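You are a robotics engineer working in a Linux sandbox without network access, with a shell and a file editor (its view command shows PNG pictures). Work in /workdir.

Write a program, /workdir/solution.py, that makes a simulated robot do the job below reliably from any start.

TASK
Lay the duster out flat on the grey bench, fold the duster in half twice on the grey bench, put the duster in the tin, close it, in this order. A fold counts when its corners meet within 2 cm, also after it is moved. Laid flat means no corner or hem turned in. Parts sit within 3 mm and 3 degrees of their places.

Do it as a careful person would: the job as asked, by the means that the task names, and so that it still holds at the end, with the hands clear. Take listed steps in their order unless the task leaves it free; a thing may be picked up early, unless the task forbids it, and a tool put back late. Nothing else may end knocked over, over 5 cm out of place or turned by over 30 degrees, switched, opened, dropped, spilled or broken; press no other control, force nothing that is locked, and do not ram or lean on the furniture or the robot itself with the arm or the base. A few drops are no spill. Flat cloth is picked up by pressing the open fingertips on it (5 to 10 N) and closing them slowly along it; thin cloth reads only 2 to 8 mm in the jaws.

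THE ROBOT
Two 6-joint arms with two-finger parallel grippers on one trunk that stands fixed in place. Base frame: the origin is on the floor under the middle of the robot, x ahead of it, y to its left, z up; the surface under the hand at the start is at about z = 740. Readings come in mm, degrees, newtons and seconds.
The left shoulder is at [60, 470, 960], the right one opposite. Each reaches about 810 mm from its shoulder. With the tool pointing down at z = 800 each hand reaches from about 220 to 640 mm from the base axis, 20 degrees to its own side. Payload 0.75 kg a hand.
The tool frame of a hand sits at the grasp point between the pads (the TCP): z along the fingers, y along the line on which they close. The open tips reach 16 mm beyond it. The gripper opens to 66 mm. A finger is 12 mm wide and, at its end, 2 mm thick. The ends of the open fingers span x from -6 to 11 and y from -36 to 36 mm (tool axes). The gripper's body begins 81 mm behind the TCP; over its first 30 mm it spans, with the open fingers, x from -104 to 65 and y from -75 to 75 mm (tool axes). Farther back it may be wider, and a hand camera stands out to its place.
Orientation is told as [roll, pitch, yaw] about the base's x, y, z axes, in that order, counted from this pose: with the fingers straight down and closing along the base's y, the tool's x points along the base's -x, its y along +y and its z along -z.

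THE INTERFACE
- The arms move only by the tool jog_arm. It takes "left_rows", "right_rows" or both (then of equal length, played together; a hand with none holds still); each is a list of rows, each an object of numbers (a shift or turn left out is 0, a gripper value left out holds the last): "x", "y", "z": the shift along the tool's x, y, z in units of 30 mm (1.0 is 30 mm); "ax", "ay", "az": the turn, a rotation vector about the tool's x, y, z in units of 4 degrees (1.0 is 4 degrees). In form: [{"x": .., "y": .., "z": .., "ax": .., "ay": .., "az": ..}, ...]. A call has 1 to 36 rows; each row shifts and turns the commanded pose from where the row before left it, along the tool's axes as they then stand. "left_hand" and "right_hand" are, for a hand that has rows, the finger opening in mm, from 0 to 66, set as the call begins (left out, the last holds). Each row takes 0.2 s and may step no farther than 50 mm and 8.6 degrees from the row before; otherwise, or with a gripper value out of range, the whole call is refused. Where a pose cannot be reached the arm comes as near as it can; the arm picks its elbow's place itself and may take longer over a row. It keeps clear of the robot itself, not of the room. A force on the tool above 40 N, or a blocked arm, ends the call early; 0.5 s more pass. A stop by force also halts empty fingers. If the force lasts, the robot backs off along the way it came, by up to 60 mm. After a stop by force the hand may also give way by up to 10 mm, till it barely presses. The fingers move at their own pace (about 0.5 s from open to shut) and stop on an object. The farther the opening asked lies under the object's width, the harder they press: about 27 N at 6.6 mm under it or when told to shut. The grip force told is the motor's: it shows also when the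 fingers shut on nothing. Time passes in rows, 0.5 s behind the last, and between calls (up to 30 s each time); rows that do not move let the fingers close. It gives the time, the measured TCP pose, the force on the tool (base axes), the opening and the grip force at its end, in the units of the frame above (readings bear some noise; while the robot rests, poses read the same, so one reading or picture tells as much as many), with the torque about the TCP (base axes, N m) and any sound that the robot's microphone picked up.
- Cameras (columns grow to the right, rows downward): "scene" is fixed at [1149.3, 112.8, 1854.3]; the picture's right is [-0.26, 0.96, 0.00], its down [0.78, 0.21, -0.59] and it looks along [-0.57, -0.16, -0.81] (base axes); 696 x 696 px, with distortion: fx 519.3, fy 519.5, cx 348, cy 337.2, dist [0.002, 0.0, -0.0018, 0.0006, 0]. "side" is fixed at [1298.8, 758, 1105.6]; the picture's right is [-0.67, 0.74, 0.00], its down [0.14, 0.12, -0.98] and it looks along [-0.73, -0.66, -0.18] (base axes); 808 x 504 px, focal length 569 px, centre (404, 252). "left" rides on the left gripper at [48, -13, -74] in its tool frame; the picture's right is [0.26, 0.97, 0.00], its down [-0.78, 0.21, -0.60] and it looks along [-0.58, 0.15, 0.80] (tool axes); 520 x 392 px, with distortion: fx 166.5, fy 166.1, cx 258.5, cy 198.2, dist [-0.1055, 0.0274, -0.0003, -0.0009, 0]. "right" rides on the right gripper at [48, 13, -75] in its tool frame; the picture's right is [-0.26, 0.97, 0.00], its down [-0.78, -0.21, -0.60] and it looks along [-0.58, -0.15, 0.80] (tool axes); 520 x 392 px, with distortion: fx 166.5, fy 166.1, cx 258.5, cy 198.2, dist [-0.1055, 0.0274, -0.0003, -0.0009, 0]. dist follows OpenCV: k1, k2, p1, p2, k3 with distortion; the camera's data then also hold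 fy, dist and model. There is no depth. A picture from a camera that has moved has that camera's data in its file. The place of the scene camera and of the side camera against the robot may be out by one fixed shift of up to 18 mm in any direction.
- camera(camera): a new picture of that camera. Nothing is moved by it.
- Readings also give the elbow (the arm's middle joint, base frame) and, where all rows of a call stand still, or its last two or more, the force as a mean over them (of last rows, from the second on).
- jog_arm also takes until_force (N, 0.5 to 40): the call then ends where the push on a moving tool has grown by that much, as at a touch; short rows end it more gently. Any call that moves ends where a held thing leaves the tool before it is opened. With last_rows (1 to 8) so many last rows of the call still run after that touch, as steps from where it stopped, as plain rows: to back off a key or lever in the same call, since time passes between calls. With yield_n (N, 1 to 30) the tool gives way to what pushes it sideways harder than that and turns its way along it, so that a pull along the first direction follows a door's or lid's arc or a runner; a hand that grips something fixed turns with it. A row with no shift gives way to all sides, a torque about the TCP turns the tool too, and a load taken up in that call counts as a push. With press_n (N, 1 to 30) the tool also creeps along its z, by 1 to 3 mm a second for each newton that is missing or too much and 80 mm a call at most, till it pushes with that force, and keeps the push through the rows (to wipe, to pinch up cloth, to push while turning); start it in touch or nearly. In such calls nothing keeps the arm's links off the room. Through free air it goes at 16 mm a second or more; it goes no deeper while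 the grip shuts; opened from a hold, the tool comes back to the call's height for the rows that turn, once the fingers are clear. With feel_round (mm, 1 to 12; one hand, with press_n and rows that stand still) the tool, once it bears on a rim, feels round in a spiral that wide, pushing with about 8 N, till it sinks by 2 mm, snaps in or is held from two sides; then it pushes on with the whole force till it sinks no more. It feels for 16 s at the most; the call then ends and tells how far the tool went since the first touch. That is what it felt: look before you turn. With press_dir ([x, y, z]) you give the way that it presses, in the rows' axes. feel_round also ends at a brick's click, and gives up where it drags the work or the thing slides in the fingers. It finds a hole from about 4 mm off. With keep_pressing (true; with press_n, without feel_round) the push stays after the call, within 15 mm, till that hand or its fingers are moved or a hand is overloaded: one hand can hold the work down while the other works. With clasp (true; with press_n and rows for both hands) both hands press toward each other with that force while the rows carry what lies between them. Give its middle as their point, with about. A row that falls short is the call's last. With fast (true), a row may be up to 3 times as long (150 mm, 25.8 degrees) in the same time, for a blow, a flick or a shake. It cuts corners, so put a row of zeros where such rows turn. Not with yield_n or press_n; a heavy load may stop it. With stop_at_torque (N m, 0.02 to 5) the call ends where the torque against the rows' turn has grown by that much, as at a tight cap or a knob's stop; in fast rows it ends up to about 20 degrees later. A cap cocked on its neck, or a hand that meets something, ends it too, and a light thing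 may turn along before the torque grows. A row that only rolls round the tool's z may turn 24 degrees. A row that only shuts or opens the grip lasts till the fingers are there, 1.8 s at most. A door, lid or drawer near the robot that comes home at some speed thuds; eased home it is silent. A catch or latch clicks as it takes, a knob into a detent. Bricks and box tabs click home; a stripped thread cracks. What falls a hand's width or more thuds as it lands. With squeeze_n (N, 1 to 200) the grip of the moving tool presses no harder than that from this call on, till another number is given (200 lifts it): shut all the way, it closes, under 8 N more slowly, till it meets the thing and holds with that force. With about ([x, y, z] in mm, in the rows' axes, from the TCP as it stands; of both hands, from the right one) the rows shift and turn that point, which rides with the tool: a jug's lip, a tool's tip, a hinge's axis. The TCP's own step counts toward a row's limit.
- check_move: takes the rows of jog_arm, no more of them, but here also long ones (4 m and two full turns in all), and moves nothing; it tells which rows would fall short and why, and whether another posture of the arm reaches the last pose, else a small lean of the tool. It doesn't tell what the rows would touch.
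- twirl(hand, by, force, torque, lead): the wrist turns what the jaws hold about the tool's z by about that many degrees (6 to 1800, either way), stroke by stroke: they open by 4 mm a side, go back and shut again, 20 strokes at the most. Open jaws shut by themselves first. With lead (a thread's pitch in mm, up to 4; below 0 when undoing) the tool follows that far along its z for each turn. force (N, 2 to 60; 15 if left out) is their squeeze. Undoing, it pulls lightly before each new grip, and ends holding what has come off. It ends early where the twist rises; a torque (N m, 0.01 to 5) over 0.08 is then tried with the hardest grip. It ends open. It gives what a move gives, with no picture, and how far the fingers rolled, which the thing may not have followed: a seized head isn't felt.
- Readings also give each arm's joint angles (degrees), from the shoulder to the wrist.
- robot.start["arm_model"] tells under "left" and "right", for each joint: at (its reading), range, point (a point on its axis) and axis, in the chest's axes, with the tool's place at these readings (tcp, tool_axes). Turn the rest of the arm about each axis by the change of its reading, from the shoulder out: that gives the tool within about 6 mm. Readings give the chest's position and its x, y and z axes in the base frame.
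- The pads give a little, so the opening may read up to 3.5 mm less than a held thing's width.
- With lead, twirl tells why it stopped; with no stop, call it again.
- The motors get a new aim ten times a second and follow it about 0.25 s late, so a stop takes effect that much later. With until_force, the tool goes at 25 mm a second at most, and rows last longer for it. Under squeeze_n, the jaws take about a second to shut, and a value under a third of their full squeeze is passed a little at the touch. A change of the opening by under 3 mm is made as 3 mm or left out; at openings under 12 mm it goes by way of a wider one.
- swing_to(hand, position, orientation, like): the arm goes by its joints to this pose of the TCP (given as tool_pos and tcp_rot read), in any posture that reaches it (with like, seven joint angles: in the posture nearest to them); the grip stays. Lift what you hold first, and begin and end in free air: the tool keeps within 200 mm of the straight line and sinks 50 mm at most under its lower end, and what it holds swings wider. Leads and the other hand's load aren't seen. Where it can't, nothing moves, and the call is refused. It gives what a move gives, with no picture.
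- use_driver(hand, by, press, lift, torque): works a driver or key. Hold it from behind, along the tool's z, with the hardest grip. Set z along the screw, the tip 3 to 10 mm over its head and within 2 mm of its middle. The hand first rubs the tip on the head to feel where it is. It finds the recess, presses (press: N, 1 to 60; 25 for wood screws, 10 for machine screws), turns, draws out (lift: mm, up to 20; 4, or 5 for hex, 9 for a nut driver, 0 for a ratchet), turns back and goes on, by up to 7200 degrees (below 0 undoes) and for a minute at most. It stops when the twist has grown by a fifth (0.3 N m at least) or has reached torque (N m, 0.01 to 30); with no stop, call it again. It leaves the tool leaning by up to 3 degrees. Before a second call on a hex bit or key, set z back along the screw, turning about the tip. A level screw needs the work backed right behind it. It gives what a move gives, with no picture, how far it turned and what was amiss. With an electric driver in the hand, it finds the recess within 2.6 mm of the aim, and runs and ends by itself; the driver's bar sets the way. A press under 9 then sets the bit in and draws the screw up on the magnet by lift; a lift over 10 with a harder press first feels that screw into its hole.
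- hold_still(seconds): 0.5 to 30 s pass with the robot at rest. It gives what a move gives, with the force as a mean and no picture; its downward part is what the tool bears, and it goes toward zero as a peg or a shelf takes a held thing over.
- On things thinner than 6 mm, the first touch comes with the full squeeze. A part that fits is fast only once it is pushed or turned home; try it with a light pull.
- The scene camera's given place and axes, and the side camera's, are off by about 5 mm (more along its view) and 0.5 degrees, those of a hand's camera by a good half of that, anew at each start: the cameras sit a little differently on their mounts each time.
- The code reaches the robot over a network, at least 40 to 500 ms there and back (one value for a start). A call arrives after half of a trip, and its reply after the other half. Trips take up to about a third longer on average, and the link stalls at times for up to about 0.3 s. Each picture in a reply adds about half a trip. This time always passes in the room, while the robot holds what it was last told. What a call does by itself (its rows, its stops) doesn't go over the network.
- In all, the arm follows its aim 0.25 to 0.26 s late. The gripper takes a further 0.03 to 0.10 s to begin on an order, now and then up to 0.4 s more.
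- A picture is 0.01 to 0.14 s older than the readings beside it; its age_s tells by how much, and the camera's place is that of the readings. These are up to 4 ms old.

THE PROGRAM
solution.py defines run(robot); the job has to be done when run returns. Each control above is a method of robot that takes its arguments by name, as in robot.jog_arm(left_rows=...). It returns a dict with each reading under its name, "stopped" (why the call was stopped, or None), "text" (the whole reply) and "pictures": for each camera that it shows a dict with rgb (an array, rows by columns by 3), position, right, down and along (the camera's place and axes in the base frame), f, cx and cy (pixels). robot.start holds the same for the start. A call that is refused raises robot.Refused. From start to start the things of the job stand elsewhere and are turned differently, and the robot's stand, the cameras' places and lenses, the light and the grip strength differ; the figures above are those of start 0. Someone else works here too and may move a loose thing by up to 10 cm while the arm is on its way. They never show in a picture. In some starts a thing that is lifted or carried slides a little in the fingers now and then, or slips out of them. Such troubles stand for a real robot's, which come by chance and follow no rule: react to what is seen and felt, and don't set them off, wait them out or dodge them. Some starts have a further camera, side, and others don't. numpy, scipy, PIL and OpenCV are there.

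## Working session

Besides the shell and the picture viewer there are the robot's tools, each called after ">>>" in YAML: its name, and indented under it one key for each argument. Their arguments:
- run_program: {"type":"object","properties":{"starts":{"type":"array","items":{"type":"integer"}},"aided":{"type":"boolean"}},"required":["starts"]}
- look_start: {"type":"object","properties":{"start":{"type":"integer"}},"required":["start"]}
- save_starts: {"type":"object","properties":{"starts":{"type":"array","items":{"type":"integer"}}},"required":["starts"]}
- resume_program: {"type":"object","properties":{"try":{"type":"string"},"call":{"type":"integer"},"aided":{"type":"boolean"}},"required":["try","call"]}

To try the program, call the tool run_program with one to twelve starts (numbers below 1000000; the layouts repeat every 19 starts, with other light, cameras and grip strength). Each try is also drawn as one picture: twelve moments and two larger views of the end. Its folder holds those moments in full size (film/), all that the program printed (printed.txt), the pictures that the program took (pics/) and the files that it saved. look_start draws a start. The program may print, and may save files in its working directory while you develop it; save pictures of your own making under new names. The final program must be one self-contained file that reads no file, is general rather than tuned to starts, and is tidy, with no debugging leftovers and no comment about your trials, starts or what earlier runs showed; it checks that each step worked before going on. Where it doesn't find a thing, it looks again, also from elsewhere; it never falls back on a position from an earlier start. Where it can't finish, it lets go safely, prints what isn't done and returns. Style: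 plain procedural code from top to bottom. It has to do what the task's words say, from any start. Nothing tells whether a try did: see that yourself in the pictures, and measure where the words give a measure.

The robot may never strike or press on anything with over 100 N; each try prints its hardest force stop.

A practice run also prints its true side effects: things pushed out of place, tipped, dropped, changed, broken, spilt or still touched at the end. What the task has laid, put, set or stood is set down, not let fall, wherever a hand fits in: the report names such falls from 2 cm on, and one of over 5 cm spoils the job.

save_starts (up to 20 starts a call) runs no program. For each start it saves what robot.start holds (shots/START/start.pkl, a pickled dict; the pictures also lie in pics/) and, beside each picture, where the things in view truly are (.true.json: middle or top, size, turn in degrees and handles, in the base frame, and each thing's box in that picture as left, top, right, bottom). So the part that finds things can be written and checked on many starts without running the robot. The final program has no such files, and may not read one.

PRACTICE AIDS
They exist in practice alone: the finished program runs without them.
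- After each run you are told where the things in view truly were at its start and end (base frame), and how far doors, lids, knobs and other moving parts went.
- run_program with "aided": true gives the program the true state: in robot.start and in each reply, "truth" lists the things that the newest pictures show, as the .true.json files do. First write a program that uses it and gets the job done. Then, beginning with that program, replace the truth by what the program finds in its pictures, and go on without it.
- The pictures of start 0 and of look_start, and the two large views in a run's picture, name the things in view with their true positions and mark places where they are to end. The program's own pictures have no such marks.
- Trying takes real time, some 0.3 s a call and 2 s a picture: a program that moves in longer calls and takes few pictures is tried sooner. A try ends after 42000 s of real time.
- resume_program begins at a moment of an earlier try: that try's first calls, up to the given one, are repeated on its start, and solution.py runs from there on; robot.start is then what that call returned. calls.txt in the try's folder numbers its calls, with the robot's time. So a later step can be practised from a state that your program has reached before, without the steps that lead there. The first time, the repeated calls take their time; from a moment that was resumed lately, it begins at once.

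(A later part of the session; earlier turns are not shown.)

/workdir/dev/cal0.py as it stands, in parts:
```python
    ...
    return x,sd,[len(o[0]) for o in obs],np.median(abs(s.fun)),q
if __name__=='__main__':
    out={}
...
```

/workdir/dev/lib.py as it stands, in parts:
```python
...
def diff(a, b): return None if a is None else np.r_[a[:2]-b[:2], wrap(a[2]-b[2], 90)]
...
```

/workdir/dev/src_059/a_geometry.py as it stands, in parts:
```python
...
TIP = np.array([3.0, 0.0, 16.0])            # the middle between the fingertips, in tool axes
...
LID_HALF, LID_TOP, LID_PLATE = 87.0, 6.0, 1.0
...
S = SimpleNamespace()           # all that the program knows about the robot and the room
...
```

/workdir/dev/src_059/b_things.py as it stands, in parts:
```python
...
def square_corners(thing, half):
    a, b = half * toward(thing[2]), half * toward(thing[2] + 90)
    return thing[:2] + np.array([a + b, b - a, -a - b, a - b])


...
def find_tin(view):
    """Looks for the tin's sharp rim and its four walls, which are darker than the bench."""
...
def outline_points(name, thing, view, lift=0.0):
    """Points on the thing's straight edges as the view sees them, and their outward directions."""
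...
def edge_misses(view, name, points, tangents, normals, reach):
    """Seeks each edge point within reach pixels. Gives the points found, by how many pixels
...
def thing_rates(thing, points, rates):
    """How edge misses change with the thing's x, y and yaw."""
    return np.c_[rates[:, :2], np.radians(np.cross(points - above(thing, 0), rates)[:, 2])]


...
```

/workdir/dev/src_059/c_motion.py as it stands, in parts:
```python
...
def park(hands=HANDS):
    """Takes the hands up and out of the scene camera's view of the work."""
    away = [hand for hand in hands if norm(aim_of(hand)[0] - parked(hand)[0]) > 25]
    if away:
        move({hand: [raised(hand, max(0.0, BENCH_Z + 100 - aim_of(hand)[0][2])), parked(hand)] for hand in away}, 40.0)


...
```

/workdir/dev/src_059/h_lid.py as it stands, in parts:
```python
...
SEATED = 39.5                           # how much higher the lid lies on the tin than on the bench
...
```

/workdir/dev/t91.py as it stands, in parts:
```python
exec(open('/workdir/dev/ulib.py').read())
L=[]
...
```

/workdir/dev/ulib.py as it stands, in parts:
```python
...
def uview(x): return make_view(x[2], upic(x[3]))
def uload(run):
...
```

```bash
cd /workdir; cat > dev/t92.py <<'EOF'
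exec(open('/workdir/dev/ulib.py').read())
def fit2(name, thing, view, lift=0.0, loose=False, reaches=(12,12,8,5,3,2)):
    x = np.r_[thing, 0.0, 0.0, 0.0]
    firmness = np.array([0.01, 0.01, 0.05] + [0.02 if loose else 1e6] * 3)
    for reach in reaches:
        points, tangents, normals = outline_points(name, x[:3], view, lift)
        points[:, 2] += x[3] + (points[:, :2] - x[:2]) @ x[4:] / LID_HALF
        points, misses, rates = edge_misses(view, name, points, tangents, normals, reach)
        rows = np.c_[thing_rates(x, points, rates), rates[:, 2], rates[:, 2:] * (points[:, :2] - x[:2]) / LID_HALF]
        weights = 1 / (1 + (misses / max(0.6, reach / 3)) ** 2)
        x -= np.linalg.solve(np.diag(firmness) + rows.T @ (rows * weights[:, None]), rows.T @ (weights * misses))
    off = points[abs(misses) < 1.2, :2] - x[:2]
    side = np.round((np.degrees(np.arctan2(off[:,1], off[:,0])) - x[2]) / 90).astype(int) % 4
    return x[:3], np.bincount(side, minlength=4), x[3] + (square_corners(x, LID_HALF) - x[:2]) @ x[4:] / LID_HALF
if __name__=='__main__' and len(sys.argv)>1:
  for run in sys.argv[1:]:
    F=uload(run); tin0=S.things['tin'].copy()
    tail=[x for x in F][-(60 if '241' in run else 26):]
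    print(run,'tin',tin0,'scene cam',uview(F[0]).place)
    tin=None
    for x in tail:
        v=uview(x)
        if x[2]=='scene':
            t=find_tin(v)
            if t is not None and tin is None: tin=fit2('tin',t,v,reaches=(3,3,3,2,2))[0]
            if t is None: print(' ',x[:3],'no tin'); continue
            a=fit2('tin',t,v); b=fit2('tin',t,v,reaches=(3,3,3,2,2)); c=fit2('tin',tin,v,reaches=(3,3,3,2,2))
            print(' ',x[:3],'coarse',diff(t,tin),'old',diff(a[0],tin),a[1],'new',diff(b[0],tin),b[1],'from tin',diff(c[0],tin),c[1])
        elif x[2]=='right' and tin is not None:
            a=fit2('tin',tin,v,loose=True); b=fit2('lid',tin,v,SEATED+12,loose=True)
            print(' ',x[:3],'tip',(v.tcp+v.tool@TIP-[tin[0],tin[1],740]).round(),'tin',diff(a[0],tin),a[1],a[2],'lid',diff(b[0],tin),b[1])
EOF
(python3 dev/t92.py 059_start241 059_start242 059_start243 059_start244 > /tmp/a1.txt 2>&1 &) ; python3 dev/t92.py 059_start245 059_start246 059_start247 059_start248 > /tmp/a2.txt 2>&1; sleep 5; cat /tmp/a1.txt | cut -c1-220
```

```text
059_start241 tin [ 269.6 -321.7    2.6] scene cam [1419.4  162.7 1479.3]
  (167, 251.5, 'scene') coarse [-4.2  1.   0.5] old [75.9  4.3  1. ] [ 0  0 17 12] new [0. 0. 0.] [ 0  0  0 14] from tin [-0.  0. -0.] [ 0  0  0 14]
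  (169, 255.3, 'right') tip [ 25. 412.  92.] tin [0. 0. 0.] [0 0 0 0] [0. 0. 0. 0.] lid [0. 0. 0.] [0 0 0 0]
  (183, 280.8, 'right') tip [ 16.  30. 163.] tin [ 1.1 -2.5  0.1] [ 6 18  0 19] [ 2.   2.  -1.6 -1.6] lid [0. 0. 0.] [0 0 0 0]
  (189, 291.8, 'right') tip [ 24.  -3. 159.] tin [ 2.2 -3.6  0.6] [18 18  0 20] [ 1.4  0.3 -1.9 -0.9] lid [0. 0. 0.] [0 0 0 0]
  (191, 294.0, 'scene') coarse [-1.2  4.  -2.5] old [ 9.9 -1.2 -0.2] [ 0  0  1 16] new [ 8.8 -1.2 -0.2] [ 0  0  1 16] from tin [ 2.9 -1.5 -0.2] [ 0  0  0 15]
  (192, 294.3, 'scene') coarse [-4.2 -5.   0.5] old [75.6  1.9  0.3] [ 0  0 17 11] new [ 9.  -1.3 -0.2] [ 0  0  2 16] from tin [ 0.1 -1.7 -0.1] [ 0  0  0 15]
  (205, 314.9, 'scene') coarse [-1.2  4.  -2.5] old [75.7  1.9  0.2] [ 0  0 17 11] new [ 9.  -1.2 -0.3] [ 0  0  0 16] from tin [ 0.1 -1.8  0.1] [ 0  0  0 14]
  (206, 315.1, 'scene') coarse [-1.2  4.  -2.5] old [75.6  1.8  0.2] [ 0  0 17 13] new [ 9.1 -1.2 -0.2] [ 0  0  0 16] from tin [ 0.1 -1.7  0. ] [ 0  0  0 14]
  (207, 315.3, 'scene') coarse [-1.2  4.  -2.5] old [75.6  2.2  0.6] [ 0  0 17 11] new [ 9.  -1.2 -0.1] [ 0  0  2 16] from tin [ 0.1 -1.6 -0.1] [ 0  0  0 15]
  (209, 317.7, 'right') tip [76.  6. 99.] tin [ 2.1 -3.2  0.5] [20 10  0 15] [ 0.2  0.1 -1.3 -1.1] lid [0. 0. 0.] [0 0 0 0]
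  (210, 317.9, 'scene') coarse [-1.2  4.  -2.5] old [ 5.9 -1.7  0.2] [ 0  0  0 15] new [ 3.2 -1.8  0.2] [ 0  0  0 15] from tin [ 0.1 -2.   0.3] [ 0  0  0 15]
  (214, 322.8, 'scene') coarse [-1.2  4.  -2.5] old [75.6  1.7  0. ] [ 0  0 17 11] new [ 9.3 -1.2 -0.2] [ 0  0  0 16] from tin [ 0.1 -1.8  0.1] [ 0  0  0 14]
  (215, 323.0, 'scene') coarse [-4.2 -5.   0.5] old [75.7  1.9  0.2] [ 0  0 17 11] new [ 9.4 -1.2 -0.1] [ 0  0  0 16] from tin [ 0.1 -1.6 -0.1] [ 0  0  0 15]
  (217, 325.6, 'right') tip [75.  5. 98.] tin [ 2.1 -2.9  0.5] [20 10  0 15] [ 0.7  0.4 -1.2 -0.9] lid [0. 0. 0.] [0 0 0 0]
  (220, 329.3, 'right') tip [ 73. 332.  60.] tin [0. 0. 0.] [0 0 0 0] [0. 0. 0. 0.] lid [0. 0. 0.] [0 0 0 0]
  (223, 332.5, 'scene') coarse [-4.2 -5.   0.5] old [75.8  1.4 -0.1] [ 0  0 17 11] new [ 7.6 -1.8  0.4] [ 0  0  1 15] from tin [ 0.1 -2.   0.2] [ 0  0  0 15]
  (225, 336.9, 'right') tip [76.  3. 64.] tin [ 0.1 -1.8  0.1] [0 0 0 1] [-0.1  0.2  1.6  1.3] lid [ 1.  -0.3 -0.4] [ 0  8  0 11]
  (233, 344.8, 'right') tip [ 77.   3. 105.] tin [ 0.1 -1.9  0.2] [0 0 0 3] [-0.2  0.4  1.3  0.7] lid [ 0.3 -1.6  0.2] [ 0  9  0 11]
  (235, 346.7, 'scene') coarse [64.8 16.   0.5] old [84.1 31.3 -5.7] [0 0 1 0] new [64.8 16.   0.5] [0 0 0 0] from tin [0. 0. 0.] [0 0 0 0]
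  (236, 347.0, 'scene') coarse [64.8 16.   0.5] old [74.7 32.2 -1.1] [0 0 1 0] new [64.8 16.   0.5] [0 0 0 0] from tin [0. 0. 0.] [0 0 0 0]
  (239, 350.2, 'right') tip [ 61.  -1. 101.] tin [ 0.1 -2.   0.2] [0 0 0 6] [-0.2  0.2  1.4  1. ] lid [-0.5 -1.8  0.3] [ 0 10  0 10]
  (248, 365.3, 'scene') coarse [-1.2  4.  -2.5] old [75.7  2.   0.3] [ 0  0 17 11] new [ 9.1 -1.2 -0.1] [ 0  0  3 16] from tin [ 0.1 -1.5 -0.2] [ 0  0  0 15]
  (249, 365.7, 'scene') coarse [-1.2  4.  -2.5] old [75.6  1.9  0.3] [ 0  0 17 11] new [ 9.4 -1.2 -0.1] [ 0  0  0 16] from tin [ 0.1 -1.6 -0.1] [ 0  0  0 15]
  (250, 366.0, 'scene') coarse [-1.2  4.  -2.5] old [ 9.2 -1.2 -0.2] [ 0  0  3 16] new [ 9.2 -1.2 -0.2] [ 0  0  3 16] from tin [ 0.1 -1.6 -0.2] [ 0  0  0 15]
  (252, 368.7, 'right') tip [74.  4. 98.] tin [ 2.  -3.4  0.6] [20 10  0 15] [ 0.5  0.1 -1.4 -1.1] lid [0. 0. 0.] [0 0 0 0]
  (253, 368.8, 'scene') coarse [-1.2  4.  -2.5] old [ 8.6 -1.5  0.2] [ 0  0  0 16] new [ 3.2 -1.7  0.1] [ 0  0  0 15] from tin [ 0.1 -1.9  0.2] [ 0  0  0 15]
  (257, 373.5, 'scene') coarse [-1.2  4.  -2.5] old [10.  -1.2 -0.2] [ 0  0  1 16] new [ 2.9 -1.5 -0.3] [ 0  0  0 15] from tin [ 0.1 -1.8  0.1] [ 0  0  0 14]
  (258, 373.8, 'scene') coarse [-1.2  4.  -2.5] old [10.1 -1.2 -0.1] [ 0  0  1 16] new [ 9.1 -1.3 -0.1] [ 0  0  2 16] from tin [ 0.1 -1.6 -0.1] [ 0  0  0 15]
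  (260, 376.4, 'right') tip [75.  6. 98.] tin [ 1.9 -3.2  0.6] [20 10  0 15] [ 0.5  0.1 -1.5 -1.1] lid [0. 0. 0.] [0 0 0 0]
  (263, 380.2, 'right') tip [ 72. 333.  61.] tin [0. 0. 0.] [0 0 0 0] [0. 0. 0. 0.] lid [0. 0. 0.] [0 0 0 0]
  (264, 380.4, 'scene') coarse [-4.2 -5.   0.5] old [75.9  1.7  0.3] [ 0  0 17 11] new [ 7.5 -1.6  0.1] [ 0  0  0 16] from tin [ 0.1 -2.   0.1] [ 0  0  0 15]
  (268, 385.9, 'scene') coarse [-1.2  4.  -2.5] old [75.6  1.5 -0.1] [ 0  0 17 11] new [ 9.5 -1.2 -0.2] [ 0  0  0 16] from tin [ 0.1 -1.6 -0.2] [ 0  0  0 15]
  (269, 386.2, 'scene') coarse [-4.2 -5.   0.5] old [75.6  1.8  0.1] [ 0  0 17 13] new [ 7.5 -1.4  0. ] [ 0  0  0 15] from tin [ 0.1 -1.8  0.1] [ 0  0  0 14]
  (271, 388.9, 'right') tip [75.  4. 97.] tin [ 1.7 -3.3  0.6] [20 10  0 15] [ 0.7  0.4 -1.3 -0.9] lid [0. 0. 0.] [0 0 0 0]
  (274, 392.9, 'right') tip [-12. 360.  59.] tin [-1.8 -0.1  0.8] [3 0 0 0] [-4.2 -1.7  1.8 -0.6] lid [0. 0. 0.] [0 0 0 0]
  (278, 397.1, 'scene') coarse [-4.2 -5.   0.5] old [75.9  0.9 -0.8] [ 0  0 17 12] new [ 9.8 -1.5  0.3] [ 0  0  1 16] from tin [ 8.8 -1.5  0.3] [ 0  0  0 16]
  (280, 401.6, 'right') tip [79.  2. 65.] tin [ 0.1 -1.8  0.1] [0 0 0 1] [-0.1  0.2  1.5  1.2] lid [ 0.9 -0.1 -1.5] [ 0  8  0 10]
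  (288, 409.6, 'right') tip [ 78.   1. 105.] tin [ 0.1 -2.1  0.2] [0 0 0 4] [-0.2  0.2  1.4  1. ] lid [ 0.2 -1.8  0.1] [ 0  9  0 10]
  (290, 411.6, 'scene') coarse [64.8 -8.  -2.5] old [48.4 -8.   0.2] [0 0 0 0] new [64.8 -8.  -2.5] [0 0 0 0] from tin [0. 0. 0.] [0 0 0 0]
  (291, 411.8, 'scene') coarse [64.8 -8.  -2.5] old [10.7  0.4  1.4] [0 0 2 1] new [64.8 -8.  -2.5] [0 0 0 0] from tin [0. 0. 0.] [0 0 0 0]
  (294, 414.9, 'right') tip [ 80.   1. 101.] tin [ 0.1 -2.   0.2] [0 0 0 4] [-0.2  0.2  1.4  1. ] lid [ 0.2 -2.3  0.2] [ 0  8  0 10]
  (303, 429.6, 'scene') coarse [-1.2  4.  -2.5] old [75.6  2.   0.3] [ 0  0 17 11] new [ 8.2 -1.6  0.4] [ 0  0  1 16] from tin [ 0.1 -2.   0.4] [ 0  0  0 15]
  (304, 429.9, 'scene') coarse [-4.2 -5.   0.5] old [75.6  2.2  0.5] [ 0  0 17 12] new [10.1 -1.5  0.4] [ 0  0  2 16] from tin [ 0.1 -2.   0.5] [ 0  0  0 15]
  (305, 430.2, 'scene') coarse [-4.2 -5.   0.5] old [75.7  1.9  0.3] [ 0  0 17 12] new [ 8.9 -1.6  0.4] [ 0  0  0 16] from tin [ 0.1 -2.   0.4] [ 0  0  0 15]
  (307, 432.7, 'right') tip [28.  1. 98.] tin [ 1.4 -3.4  0.6] [17 15  0 17] [ 0.5  0.2 -1.2 -0.9] lid [0. 0. 0.] [0 0 0 0]
  (310, 436.6, 'right') tip [ 73. 331.  60.] tin [0. 0. 0.] [0 0 0 0] [0. 0. 0. 0.] lid [0. 0. 0.] [0 0 0 0]
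  (313, 439.8, 'scene') coarse [-4.2 -5.   0.5] old [75.9  1.8  0.5] [ 0  0 17 11] new [ 9.1 -2.   0.7] [ 0  0  0 16] from tin [ 9.4 -2.   0.7] [ 0  0  0 16]
  (317, 445.7, 'scene') coarse [-4.2 -5.   0.5] old [75.7  2.1  0.5] [ 0  0 17 12] new [10.  -1.6  0.5] [ 0  0  2 16] from tin [ 0.1 -2.1  0.5] [ 0  0  0 15]
  (318, 446.0, 'scene') coarse [-1.2  4.  -2.5] old [75.6  2.   0.4] [ 0  0 17 12] new [ 9.2 -1.6  0.4] [ 0  0  0 16] from tin [ 0.1 -2.   0.4] [ 0  0  0 15]
  (320, 448.8, 'right') tip [75.  4. 98.] tin [ 1.6 -3.3  0.6] [20 10  0 15] [ 1.   0.5 -1.4 -1. ] lid [0. 0. 0.] [0 0 0 0]
  (321, 448.9, 'scene') coarse [-1.2  4.  -2.5] old [ 6.3 -1.9  0.9] [ 0  0  0 15] new [ 3.2 -2.1  0.9] [ 0  0  0 15] from tin [ 3.9 -2.1  0.9] [ 0  0  0 15]
  (325, 453.6, 'scene') coarse [-4.2 -5.   0.5] old [75.7  2.2  0.6] [ 0  0 17 12] new [ 6.6 -1.7  0.4] [ 0  0  0 16] from tin [ 0.1 -2.   0.4] [ 0  0  0 15]
  (326, 453.9, 'scene') coarse [-1.2  4.  -2.5] old [75.6  1.8  0.2] [ 0  0 17 13] new [ 9.6 -1.6  0.5] [ 0  0  0 16] from tin [ 0.1 -2.   0.5] [ 0  0  0 15]
  (328, 456.6, 'right') tip [77.  4. 99.] tin [ 2.  -3.   0.5] [20 10  0 15] [ 0.2  0.2 -1.2 -1.2] lid [0. 0. 0.] [0 0 0 0]
  (329, 456.7, 'scene') coarse [-1.2  4.  -2.5] old [ 9.4 -1.8  0.8] [ 0  0  1 16] new [ 3.2 -2.1  0.8] [ 0  0  0 15] from tin [ 4.  -2.1  0.8] [ 0  0  0 15]
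  (333, 461.5, 'scene') coarse [-4.2 -5.   0.5] old [75.7  2.5  0.9] [ 0  0 17 13] new [ 9.  -1.6  0.5] [ 0  0  0 16] from tin [ 0.1 -2.   0.5] [ 0  0  0 15]
  (334, 461.8, 'scene') coarse [-4.2 -5.   0.5] old [75.6  1.9  0.3] [ 0  0 17 12] new [ 9.3 -1.6  0.5] [ 0  0  0 16] from tin [ 0.1 -2.   0.5] [ 0  0  0 15]
  (336, 464.5, 'right') tip [76.  4. 98.] tin [ 2.2 -3.   0.5] [20 10  0 15] [ 0.4  0.2 -1.1 -0.9] lid [0. 0. 0.] [0 0 0 0]
  (337, 464.6, 'scene') coarse [-1.2  4.  -2.5] old [75.5  2.1  0.5] [ 0  0 17 12] new [ 5.9 -1.9  0.8] [ 0  0  0 15] from tin [ 3.9 -2.   0.8] [ 0  0  0 15]
059_start242 tin [ 472.5 -397.8   15. ] scene cam [ 793.7  772.6 1660.3]
  (1588, 2622.8, 'scene') coarse [ 0.9 -0.  -0. ] old [ 0. -0. -0.] [ 0  0 20 20] new [0. 0. 0.] [ 0  0 20 20] from tin [-0. -0. -0.] [ 0  0 20 20]
  (1589, 2623.3, 'scene') coarse [ 0.9 -0.  -0. ] old [ 0.  0. -0.] [ 0  0 20 20] new [ 0.  0. -0.] [ 0  0 20 20] from tin [ 0.  0. -0.] [ 0  0 20 20]
  (1599, 2640.5, 'scene') coarse [ 0.9 -0.  -0. ] old [-0. -0. -0.] [ 0  0 20 20] new [-0. -0. -0.] [ 0  0 20 20] from tin [-0. -0. -0.] [ 0  0 20 20]
  (1602, 2645.5, 'right') tip [-103.  293.  109.] tin [0. 0. 0.] [0 0 0 0] [0. 0. 0. 0.] lid [0. 0. 0.] [0 0 0 0]
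  (1622, 2679.4, 'scene') coarse [ 0.9 -0.  -0. ] old [ 0.  0. -0.] [ 0  0 20 20] new [ 0.  0. -0.] [ 0  0 20 20] from tin [ 0.  0. -0.] [ 0  0 20 20]
  (1666, 2756.5, 'scene') coarse [ 0.9 -0.  -0. ] old [ 0. -0. -0.] [ 0  0 20 20] new [ 0. -0. -0.] [ 0  0 20 20] from tin [ 0. -0. -0.] [ 0  0 20 20]
  (1669, 2760.4, 'scene') coarse [ 0.9 -0.  -0. ] old [0.  0.1 0.1] [ 0  0 20 20] new [0.  0.1 0.1] [ 0  0 20 20] from tin [0.  0.1 0.1] [ 0  0 20 20]
  (1671, 2764.6, 'right') tip [-175.  490.   95.] tin [0. 0. 0.] [0 0 0 0] [0. 0. 0. 0.] lid [0. 0. 0.] [0 0 0 0]
  (1686, 2794.6, 'right') tip [-11.  25. 160.] tin [ 0.4 -1.4  0.1] [ 0 19  0 20] [-1.9 -0.4 -0.4 -2. ] lid [0. 0. 0.] [0 0 0 0]
  (1692, 2807.2, 'right') tip [ 21.   6. 160.] tin [ 3.6 -4.7  0.5] [19 20 16 19] [-1.5 -0.2 -1.4 -2.7] lid [0. 0. 0.] [0 0 0 0]
  (1694, 2809.7, 'scene') coarse [ 0.9 -3.  -0. ] old [ 1.6 -3.7  0.5] [ 0  0 20 20] new [ 1.6 -3.7  0.5] [ 0  0 20 20] from tin [ 1.6 -3.7  0.5] [ 0  0 20 20]
  (1695, 2810.2, 'scene') coarse [ 0.9 -3.  -0. ] old [ 1.6 -3.7  0.5] [ 0  0 20 20] new [ 1.6 -3.7  0.5] [ 0  0 20 20] from tin [ 1.6 -3.7  0.5] [ 0  0 20 20]
  (1709, 2835.0, 'scene') coarse [ 0.9 -3.  -0. ] old [ 1.6 -3.6  0.6] [ 0  0 20 20] new [ 1.6 -3.6  0.6] [ 0  0 20 20] from tin [ 1.6 -3.6  0.6] [ 0  0 20 20]
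  (1710, 2835.5, 'scene') coarse [ 0.9 -3.  -0. ] old [ 1.6 -3.6  0.5] [ 0  0 20 20] new [ 1.6 -3.6  0.5] [ 0  0 20 20] from tin [ 1.6 -3.6  0.5] [ 0  0 20 20]
  (1711, 2836.0, 'scene') coarse [ 0.9 -3.  -0. ] old [ 1.6 -3.6  0.5] [ 0  0 20 20] new [ 1.6 -3.6  0.5] [ 0  0 20 20] from tin [ 1.6 -3.6  0.5] [ 0  0 20 20]
  (1713, 2839.6, 'right') tip [-0.  3. 96.] tin [ 2.8 -4.4  0.6] [20 14  0 13] [-1.  -0.1 -0.5 -1.5] lid [0. 0. 0.] [0 0 0 0]
  (1716, 2844.6, 'right') tip [-126.  406.   56.] tin [ 0.4  0.1 -0.1] [9 0 0 0] [0.4 0.1 0.  0.3] lid [0. 0. 0.] [0 0 0 0]
  (1721, 2850.0, 'scene') coarse [ 0.9 -3.  -0. ] old [ 1.5 -3.4  0.5] [ 0  0 20 20] new [ 1.5 -3.4  0.5] [ 0  0 20 20] from tin [ 1.5 -3.4  0.5] [ 0  0 20 20]
  (1723, 2855.6, 'right') tip [ 3. -2. 58.] tin [-1.6  6.   0.3] [0 2 0 0] [ 4.6  3.9 -0.2  0.5] lid [ 4.2 -2.4  0.7] [10  8  7 14]
  (1731, 2865.0, 'right') tip [ 0. -5. 95.] tin [12.5  3.2 -2.7] [1 0 0 0] [16.2  5.  -4.   7.2] lid [ 2.7 -6.1  0.7] [19 13  9 13]
059_start243 tin [ 433.1 -278.6    6.2] scene cam [1351.   -63.5 1584.3]
  (223, 398.8, 'scene') coarse [-0.7 -0.2 -0.8] old [-0. -0. -0.] [ 0  0 20 20] new [0. 0. 0.] [ 0  0 20 20] from tin [-0.  0.  0.] [ 0  0 20 20]
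  (226, 403.4, 'scene') coarse [-0.7 -0.2 -0.8] old [ 0.  0. -0.] [ 0  0 20 20] new [ 0.  0. -0.] [ 0  0 20 20] from tin [ 0.  0. -0.] [ 0  0 20 20]
  (228, 407.9, 'right') tip [-141.  372.   90.] tin [0. 0. 0.] [0 0 0 0] [0. 0. 0. 0.] lid [0. 0. 0.] [0 0 0 0]
  (243, 437.6, 'right') tip [ -3.  27. 160.] tin [ 0.5 -3.1 -0.6] [ 0 19  0 19] [-0.6 -1.6 -0.9  0.1] lid [0. 0. 0.] [0 0 0 0]
  (249, 451.1, 'right') tip [ 22.  -2. 164.] tin [-2.  -5.1 -0.7] [19 18  9 20] [ 1.2 -0.2 -1.7 -0.2] lid [0. 0. 0.] [0 0 0 0]
  (251, 453.7, 'scene') coarse [ 2.3 -0.2 -0.8] old [ 0.4 -1.4 -0.5] [ 0  0 20 20] new [ 0.4 -1.4 -0.5] [ 0  0 20 20] from tin [ 0.4 -1.4 -0.5] [ 0  0 20 20]
  (252, 454.4, 'scene') coarse [ 2.3 -0.2 -0.8] old [ 0.5 -1.4 -0.5] [ 0  0 20 20] new [ 0.5 -1.4 -0.5] [ 0  0 20 20] from tin [ 0.5 -1.4 -0.5] [ 0  0 20 20]
  (259, 466.0, 'scene') coarse [ 2.3 -0.2 -0.8] old [ 0.5 -1.4 -0.5] [ 0  0 20 20] new [ 0.5 -1.4 -0.5] [ 0  0 20 20] from tin [ 0.5 -1.4 -0.5] [ 0  0 20 20]
  (260, 466.7, 'scene') coarse [ 2.3 -0.2 -0.8] old [ 0.5 -1.4 -0.5] [ 0  0 20 20] new [ 0.5 -1.4 -0.5] [ 0  0 20 20] from tin [ 0.5 -1.4 -0.5] [ 0  0 20 20]
  (261, 467.4, 'scene') coarse [ 2.3 -0.2 -0.8] old [ 0.5 -1.4 -0.5] [ 0  0 20 20] new [ 0.5 -1.4 -0.5] [ 0  0 20 20] from tin [ 0.5 -1.4 -0.5] [ 0  0 20 20]
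  (274, 491.7, 'scene') coarse [ 2.3 -0.2 -0.8] old [ 0.5 -1.4 -0.5] [ 0  0 20 20] new [ 0.5 -1.4 -0.5] [ 0  0 20 20] from tin [ 0.5 -1.4 -0.5] [ 0  0 20 20]
  (275, 492.4, 'scene') coarse [ 2.3 -0.2 -0.8] old [ 0.5 -1.4 -0.5] [ 0  0 20 20] new [ 0.5 -1.4 -0.5] [ 0  0 20 20] from tin [ 0.5 -1.4 -0.5] [ 0  0 20 20]
  (276, 493.1, 'scene') coarse [ 2.3 -0.2 -0.8] old [ 0.5 -1.4 -0.5] [ 0  0 20 20] new [ 0.5 -1.4 -0.5] [ 0  0 20 20] from tin [ 0.5 -1.4 -0.5] [ 0  0 20 20]
  (278, 496.8, 'right') tip [ 0.  2. 97.] tin [-2.  -4.8 -0.9] [20 13 12 14] [ 0.1 -0.2 -0.3  0. ] lid [0. 0. 0.] [0 0 0 0]
  (281, 501.4, 'right') tip [-89. 284.  58.] tin [-0.8 -0.1 -0.1] [15  0  0  0] [-0.9  0.4 -0.5 -1.8] lid [0. 0. 0.] [0 0 0 0]
  (286, 507.4, 'scene') coarse [ 2.3 -0.2 -0.8] old [ 0.8 -1.2 -0.6] [ 0  0 20 20] new [ 0.8 -1.2 -0.6] [ 0  0 20 20] from tin [ 0.8 -1.2 -0.6] [ 0  0 20 20]
  (288, 512.0, 'right') tip [-5. -6. 62.] tin [0. 0. 0.] [0 0 0 0] [0. 0. 0. 0.] lid [-3.4 -5.5 -0.9] [11  8  3 12]
  (296, 522.2, 'right') tip [ 2. -1. 93.] tin [0. 0. 0.] [0 0 0 0] [0. 0. 0. 0.] lid [-1.  -3.8 -0.9] [19 12  7 13]
059_start244 tin [ 388.2 -368.9   42.7] scene cam [1474.2  628.2 1761.5]
  (274, 427.6, 'scene') coarse [ 0.6  0.5 -0.6] old [-0. -0. -0.] [ 0  0 20  0] new [0. 0. 0.] [ 0  0 20  0] from tin [-0. -0. -0.] [ 0  0 20  0]
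  (277, 431.6, 'scene') coarse [ 0.6  0.5 -0.6] old [ 0.   0.  -0.1] [ 0  0 20  0] new [ 0.   0.  -0.1] [ 0  0 20  0] from tin [ 0.   0.  -0.1] [ 0  0 20  0]
  (279, 435.6, 'right') tip [-106.  465.   91.] tin [0. 0. 0.] [0 0 0 0] [0. 0. 0. 0.] lid [0. 0. 0.] [0 0 0 0]
  (295, 464.4, 'right') tip [-21.  20. 161.] tin [ 1.5 -1.6 -0.2] [ 0 20  0 19] [-0.6  0.2  1.1  0.2] lid [0. 0. 0.] [0 0 0 0]
  (301, 476.4, 'right') tip [ 21.  14. 162.] tin [  4.7 -12.5   0.8] [18 18 11 20] [0.9 2.  1.1 0.1] lid [0. 0. 0.] [0 0 0 0]
  (303, 478.4, 'scene') coarse [ 9.6 -8.5  2.4] old [ 9.1 -8.9  1.1] [ 0  0  0 20] new [ 9.1 -8.9  1.1] [ 0  0  0 20] from tin [0.3 0.3 1.2] [ 0  0 20  0]
  (304, 478.8, 'scene') coarse [ 9.6 -8.5  2.4] old [ 9.1 -8.9  1. ] [ 0  0  0 20] new [ 9.1 -8.9  1.1] [ 0  0  0 20] from tin [0.3 0.3 1.1] [ 0  0 20  0]
  (320, 518.0, 'scene') coarse [ 9.6 -8.5  2.4] old [ 9.1 -8.9  1. ] [ 0  0  0 20] new [ 9.1 -8.9  1. ] [ 0  0  0 20] from tin [0.3 0.3 1.1] [ 0  0 20  0]
  (321, 518.4, 'scene') coarse [ 9.6 -8.5  2.4] old [ 9.1 -8.9  0.9] [ 0  0  0 20] new [ 9.1 -8.9  0.9] [ 0  0  0 20] from tin [0.3 0.3 1. ] [ 0  0 20  0]
  (322, 518.8, 'scene') coarse [ 9.6 -8.5  2.4] old [ 9.1 -8.9  1. ] [ 0  0  0 20] new [ 9.1 -8.9  1. ] [ 0  0  0 20] from tin [0.3 0.3 1.1] [ 0  0 20  0]
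  (334, 537.8, 'scene') coarse [ 9.6 -8.5  2.4] old [ 9.2 -8.9  1.1] [ 0  0  0 20] new [ 9.2 -8.9  1.1] [ 0  0  0 20] from tin [0.4 0.3 1.2] [ 0  0 20  0]
  (335, 538.2, 'scene') coarse [ 9.6 -8.5  2.4] old [ 9.2 -8.9  1. ] [ 0  0  0 20] new [ 9.2 -8.9  1. ] [ 0  0  0 20] from tin [0.3 0.3 1.1] [ 0  0 20  0]
  (336, 538.6, 'scene') coarse [ 9.6 -8.5  2.4] old [ 9.2 -8.9  1. ] [ 0  0  0 20] new [ 9.2 -8.9  1. ] [ 0  0  0 20] from tin [0.4 0.3 1.1] [ 0  0 20  0]
  (338, 541.8, 'right') tip [ 8. -9. 94.] tin [  4.9 -13.1   0.7] [18 13 13 13] [2.4 3.7 2.2 0.9] lid [0. 0. 0.] [0 0 0 0]
  (341, 546.5, 'right') tip [-41. 376.  56.] tin [0. 0. 0.] [0 0 0 0] [0. 0. 0. 0.] lid [0. 0. 0.] [0 0 0 0]
  (345, 550.7, 'scene') coarse [ 6.6 -5.5  2.4] old [ 6.4 -5.6  0.9] [ 0  0  0 20] new [ 6.4 -5.6  0.9] [ 0  0  0 20] from tin [0.6 0.5 0.9] [ 0  0 20  0]
  (347, 555.7, 'right') tip [  4. -12.  61.] tin [0. 0. 0.] [0 0 0 0] [0. 0. 0. 0.] lid [  4.1 -12.4   1.5] [10 10  6 13]
  (355, 564.4, 'right') tip [ 13. -11. 103.] tin [0. 0. 0.] [0 0 0 0] [0. 0. 0. 0.] lid [  6.2 -13.3   0.9] [17 13  8 14]
```

```bash
cd /workdir; sed -n 145,166p src/b_things.py; sed -n 148,175p src/c_motion.py; sed -n 104,147p src/h_lid.py; sed -n 316,330p src/g_fold.py; cat /tmp/a2.txt | grep -v scene | cut -c1-200
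```

```text
def thing_rates(thing, points, rates):
    """How edge misses change with the thing's x, y and yaw."""
    return np.c_[rates[:, :2], np.radians(np.cross(points - above(thing, 0), rates)[:, 2])]


def fit_thing(name, thing, view, lift=0.0, loose=False):
    """Refines a thing's (x, y, yaw) on its edges; if loose, its height and slant too. Gives it with the number of
    edge points that agree and with how much higher than told its four corners are."""
    x = np.r_[thing, 0.0, 0.0, 0.0]
    firmness = np.array([0.01, 0.01, 0.05] + [0.02 if loose else 1e6] * 3)
    for reach in (12, 12, 8, 5, 3, 2):
        points, tangents, normals = outline_points(name, x[:3], view, lift)
        points[:, 2] += x[3] + (points[:, :2] - x[:2]) @ x[4:] / LID_HALF
        points, misses, rates = edge_misses(view, name, points, tangents, normals, reach)
        rows = np.c_[thing_rates(x, points, rates), rates[:, 2], rates[:, 2:] * (points[:, :2] - x[:2]) / LID_HALF]
        weights = 1 / (1 + (misses / max(0.6, reach / 3)) ** 2)
        x -= np.linalg.solve(np.diag(firmness) + rows.T @ (rows * weights[:, None]), rows.T @ (weights * misses))
    return x[:3], int((abs(misses) < 1.2).sum()), x[3] + (square_corners(x, LID_HALF) - x[:2]) @ x[4:] / LID_HALF


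def adjust(views):
    """Fits the arms' joint offsets, all cameras' places and the three things to the edges in the views.
    park()


def notice(name, view, lift=0.0):
    """Seeks the lid or the tin in a picture and takes note of its place. Tells whether it was found."""
    found = find_lid(view, LID_TOP + lift) if name == "lid" else find_tin(view)
    if found is not None:
        S.things[name] = fit_thing(name, found, view, lift)[0]
    return found is not None


def locate(name, lift=0.0):
    if not any(notice(name, view, lift) for view in survey()):
        raise Trouble(f"the {name} is not to be seen")


def see_closely(hand, name, lift=0.0):
    """Refines the thing's place with the hand's camera. Gives how much higher than told its four corners are,
    or None if it is not where it was thought to be."""
    thing, agree, heights = fit_thing(name, S.things[name], look(hand), lift, loose=True)
    note("closely", hand, name, thing - S.things[name], agree, heights, quiet=agree >= 22)
    if agree < 22 or norm((thing - S.things[name])[:2]) > 20 or abs(heights).max() > 14:
        return None
    S.things[name] = thing
    return heights


def calibrate():


def put_lid_on():
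    """Measures the tin from where the hand will let go of the lid, then fetches the lid and sets it on.
    Tells whether it is seated: level with the rim and no higher than it should be."""
    hand, lid, tin = "right", S.things["lid"], S.things["tin"]
    pose, spin = knob_hold(hand, tin, 0.0, SEATED)
    lookout = shifted(carried(pose, lid, np.r_[tin[:2], lid[2] + spin]), (SEATED + 45) * UP)
    move({hand: [shifted(lookout, 30 * UP), lookout]}, 30.0, {hand: OPEN})
    rim = see_closely(hand, "tin")
    hold = None if rim is None else pick_lid(hand, S.things["tin"], 0.0, SEATED)
    tin = S.things["tin"]
    found, agree, _ = fit_thing("tin", tin, look("scene"))
    note("tin again", found - tin, agree)
    if not hold or agree < 8 or norm((found - tin)[:2]) > 12:
        let_go([hand])
        return False
    if not set_lid(hand, hold):
        put_down(hand, hold[0])
        return False
    still([hand], 2, {hand: OPEN})
    move({hand: [raised(hand, 45.0), lookout]}, 20.0)
    S.things["lid"] = tin.copy()
    top = see_closely(hand, "lid", SEATED)
    note("free", lid_on_tin(), rim, top)
    return top is not None and (top - rim).max() < 2.8


def close_tin():
    """Passes the lid from the left hand to the right and sets it on the tin; takes it off again if it does not sit."""
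    for _ in range(12):
        park()
        locate("lid")
        mark("lid")
        if norm((S.things["lid"] - S.things["tin"])[:2]) < 130:
            locate("lid", SEATED)
            move_lid("right", passing_place(), SEATED + 3)
            continue
        locate("tin")
        if S.things["lid"][1] > passing_place()[1] + 40 or knob_hold("right", S.things["tin"], 0.0, SEATED) is None:
            move_lid("left", passing_place())
        elif put_lid_on():
            return
    raise Trouble("the lid does not sit on the tin")
    """Carries the folded duster into the tin. Tells whether it lies there as it should."""
    locate("tin")
    if not lift_packet(packet):
        return False
    mark("carry")
    for _ in range(4):
        move({"right": tin_path()[0]}, 18.0)
        if see_closely("right", "tin") is not None:
            break
        move({"right": parked("right")}, 18.0)
        locate("tin")
    mark("over")
    return holds("right") and lay_down({"right": tin_path()[1:]}, 0) and lies_in_tin()
  (247, 433.0, 'right') tip [ 11. 186. 105.] tin [0. 0. 0.] [0 0 0 0] [0. 0. 0. 0.] lid [0. 0. 0.] [0 0 0 0]
  (312, 557.6, 'right') tip [-125.  367.   93.] tin [0. 0. 0.] [0 0 0 0] [0. 0. 0. 0.] lid [0. 0. 0.] [0 0 0 0]
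  (327, 587.2, 'right') tip [ 11.  24. 162.] tin [-3.4 -7.7 -0.3] [ 0 19  0 20] [-3.4 -2.1 -0.  -1.3] lid [0. 0. 0.] [0 0 0 0]
  (333, 600.5, 'right') tip [ 17. -18. 160.] tin [ -1.8 -10.1  -0.4] [18 19 12 20] [-1.3  0.2 -1.1 -2.5] lid [0. 0. 0.] [0 0 0 0]
  (352, 634.0, 'right') tip [-7. -3. 96.] tin [-1.9 -9.  -0.4] [14 20 13 13] [-2.3 -0.6 -0.1 -1.8] lid [0. 0. 0.] [0 0 0 0]
  (355, 638.4, 'right') tip [-88. 285.  61.] tin [0. 0. 0.] [0 0 0 0] [0. 0. 0. 0.] lid [0. 0. 0.] [0 0 0 0]
  (362, 649.6, 'right') tip [-7. -7. 62.] tin [ 2.1  4.7 -0.5] [0 4 0 0] [ 5.3  7.3  1.2 -0.8] lid [-6.8 -7.7 -0.5] [13  7  9  3]
  (370, 660.3, 'right') tip [-3. -7. 92.] tin [0. 0. 0.] [0 0 0 0] [0. 0. 0. 0.] lid [-0.6 -8.2 -0.1] [13 18 12  8]
  (2409, 3943.8, 'right') tip [-145.  282.  111.] tin [0. 0. 0.] [0 0 0 0] [0. 0. 0. 0.] lid [0. 0. 0.] [0 0 0 0]
  (2483, 4059.6, 'right') tip [-231.  484.   90.] tin [0. 0. 0.] [0 0 0 0] [0. 0. 0. 0.] lid [0. 0. 0.] [0 0 0 0]
  (2498, 4088.4, 'right') tip [  8.  25. 156.] tin [0.2 0.3 0.1] [ 0 20  0 20] [ 0.6 -0.5 -0.7  0.4] lid [0. 0. 0.] [0 0 0 0]
  (2504, 4100.2, 'right') tip [ 21. -10. 163.] tin [ 0.5 -2.3  0.1] [18 19 12 20] [-0.5 -0.6 -0.7 -0.6] lid [0. 0. 0.] [0 0 0 0]
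  (2523, 4129.0, 'right') tip [-3.  0. 96.] tin [-1.4 -2.9  0.1] [14 19 13 11] [ 0.5 -0.1 -0.5  0.1] lid [0. 0. 0.] [0 0 0 0]
  (2526, 4133.5, 'right') tip [-173.  400.   61.] tin [0. 0. 0.] [0 0 0 0] [0. 0. 0. 0.] lid [0. 0. 0.] [0 0 0 0]
  (2533, 4144.2, 'right') tip [-7. -5. 54.] tin [ 2.1  4.7 -1. ] [0 3 0 0] [ 4.1  9.   2.8 -2.2] lid [-6.1 -3.  -0.2] [13  7 10  4]
  (2541, 4153.2, 'right') tip [-3. -4. 94.] tin [0.6 1.3 0.3] [0 3 0 0] [ 1.8  0.8 -0.5  0.5] lid [-0.2 -4.1  0.4] [13 16 13  8]
  (1356, 2007.6, 'right') tip [-94. 307. 108.] tin [0. 0. 0.] [0 0 0 0] [0. 0. 0. 0.] lid [0. 0. 0.] [0 0 0 0]
  (1427, 2117.0, 'right') tip [-195.  516.   87.] tin [0. 0. 0.] [0 0 0 0] [0. 0. 0. 0.] lid [0. 0. 0.] [0 0 0 0]
  (1440, 2143.2, 'right') tip [-24.  15. 159.] tin [ 1.7 -1.3  0. ] [20  0 18  0] [-1.9 -2.  -0.8 -0.7] lid [0. 0. 0.] [0 0 0 0]
  (1446, 2154.7, 'right') tip [ 15.  16. 164.] tin [ 4.  -3.3  0.2] [19 19 19 14] [-1.7 -1.9 -0.9 -0.7] lid [0. 0. 0.] [0 0 0 0]
  (1465, 2181.4, 'right') tip [-2. -1. 95.] tin [ 3.1 -2.8  0.2] [13 20 13  0] [-1.3 -0.7  0.1 -0.5] lid [0. 0. 0.] [0 0 0 0]
  (1468, 2185.8, 'right') tip [-144.  427.   59.] tin [0. 0. 0.] [0 0 0 0] [0. 0. 0. 0.] lid [0. 0. 0.] [0 0 0 0]
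  (1475, 2195.9, 'right') tip [-0. -2. 57.] tin [0. 0. 0.] [0 0 0 0] [0. 0. 0. 0.] lid [ 1.  -1.6  0.5] [14  9  9  6]
  (1483, 2203.7, 'right') tip [ 5. -6. 97.] tin [ 1.6  2.  -0.5] [0 1 0 0] [ 1.5  2.9  0.8 -0.7] lid [ 4.2 -4.   0.2] [13 18 13  8]
  (1335, 2253.3, 'right') tip [ 79. 167. 107.] tin [0. 0. 0.] [0 0 0 0] [0. 0. 0. 0.] lid [0. 0. 0.] [0 0 0 0]
  (1402, 2373.8, 'right') tip [-41. 322.  94.] tin [0. 0. 0.] [0 0 0 0] [0. 0. 0. 0.] lid [0. 0. 0.] [0 0 0 0]
  (1415, 2400.1, 'right') tip [ -6.  26. 162.] tin [ 0.3 -1.2  0.9] [ 0 20  0 20] [-0.6 -0.3  0.  -0.3] lid [0. 0. 0.] [0 0 0 0]
  (1421, 2412.9, 'right') tip [ 22.   2. 160.] tin [-1.3 -6.   0.7] [18 19 11 20] [ 1.   1.7  0.1 -0.6] lid [0. 0. 0.] [0 0 0 0]
  (1440, 2442.8, 'right') tip [-2. -1. 96.] tin [-1.5 -5.3  0.8] [19 14 15 13] [ 0.6  1.3  0.6 -0.1] lid [0. 0. 0.] [0 0 0 0]
  (1443, 2446.9, 'right') tip [ 11. 241.  60.] tin [0.2 0.1 0.5] [18  0  0  0] [-0.2 -0.3  0.3  0.4] lid [0. 0. 0.] [0 0 0 0]
  (1450, 2456.6, 'right') tip [-3. -6. 65.] tin [0. 0. 0.] [0 0 0 0] [0. 0. 0. 0.] lid [-1.9 -6.3  1.3] [10  7  5 12]
  (1458, 2466.1, 'right') tip [ 1. -5. 95.] tin [-0.6  2.3 -0.6] [0 0 0 0] [ 0.7  1.7  0.5 -0.5] lid [-1.2 -6.3  1. ] [18 13 10 13]
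```

>>> save_starts:
  starts: [301,302,303,304,305,306,307,308,309,310,311,312,313,314,315,316,317,318,319,320]

```text
shots/301: start.pkl, pics/000_scene.true.json, pics/000_right.true.json, pics/000_left.true.json, pics/000_side.true.json
shots/302: start.pkl, pics/000_scene.true.json, pics/000_right.true.json, pics/000_left.true.json, pics/000_side.true.json
shots/303: start.pkl, pics/000_scene.true.json, pics/000_right.true.json, pics/000_left.true.json, pics/000_side.true.json
shots/304: start.pkl, pics/000_scene.true.json, pics/000_right.true.json, pics/000_left.true.json, pics/000_side.true.json
shots/305: start.pkl, pics/000_scene.true.json, pics/000_right.true.json, pics/000_left.true.json, pics/000_side.true.json
shots/306: start.pkl, pics/000_scene.true.json, pics/000_right.true.json, pics/000_left.true.json, pics/000_side.true.json
shots/307: start.pkl, pics/000_scene.true.json, pics/000_right.true.json, pics/000_left.true.json, pics/000_side.true.json
shots/308: start.pkl, pics/000_scene.true.json, pics/000_right.true.json, pics/000_left.true.json, pics/000_side.true.json
shots/309: start.pkl, pics/000_scene.true.json, pics/000_right.true.json, pics/000_left.true.json, pics/000_side.true.json
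shots/310: start.pkl, pics/000_scene.true.json, pics/000_right.true.json, pics/000_left.true.json, pics/000_side.true.json
shots/311: start.pkl, pics/000_scene.true.json, pics/000_right.true.json, pics/000_left.true.json, pics/000_side.true.json
shots/312: start.pkl, pics/000_scene.true.json, pics/000_right.true.json, pics/000_left.true.json, pics/000_side.true.json
shots/313: start.pkl, pics/000_scene.true.json, pics/000_right.true.json, pics/000_left.true.json, pics/000_side.true.json
shots/314: start.pkl, pics/000_scene.true.json, pics/000_right.true.json, pics/000_left.true.json, pics/000_side.true.json
shots/315: start.pkl, pics/000_scene.true.json, pics/000_right.true.json, pics/000_left.true.json, pics/000_side.true.json
shots/316: start.pkl, pics/000_scene.true.json, pics/000_right.true.json, pics/000_left.true.json, pics/000_side.true.json
shots/317: start.pkl, pics/000_scene.true.json, pics/000_right.true.json, pics/000_left.true.json, pics/000_side.true.json
shots/318: start.pkl, pics/000_scene.true.json, pics/000_right.true.json, pics/000_left.true.json, pics/000_side.true.json
shots/319: start.pkl, pics/000_scene.true.json, pics/000_right.true.json, pics/000_left.true.json, pics/000_side.true.json
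shots/320: start.pkl, pics/000_scene.true.json, pics/000_right.true.json, pics/000_left.true.json, pics/000_side.true.json
```

```bash
cd /workdir; cmp solution.py dev/solution_059.py && echo "solution.py = 059"; diff -r src dev/src_059 && echo "src unchanged"; ls shots | tr '\n' ' '
```

```text
solution.py = 059
src unchanged
0 1 10 11 12 13 14 15 16 17 18 2 241 242 243 244 245 246 247 248 249 250 251 252 3 301 302 303 304 305 306 307 308 309 310 311 312 313 314 315 316 317 318 319 320 4 5 6 7 8 9 
```

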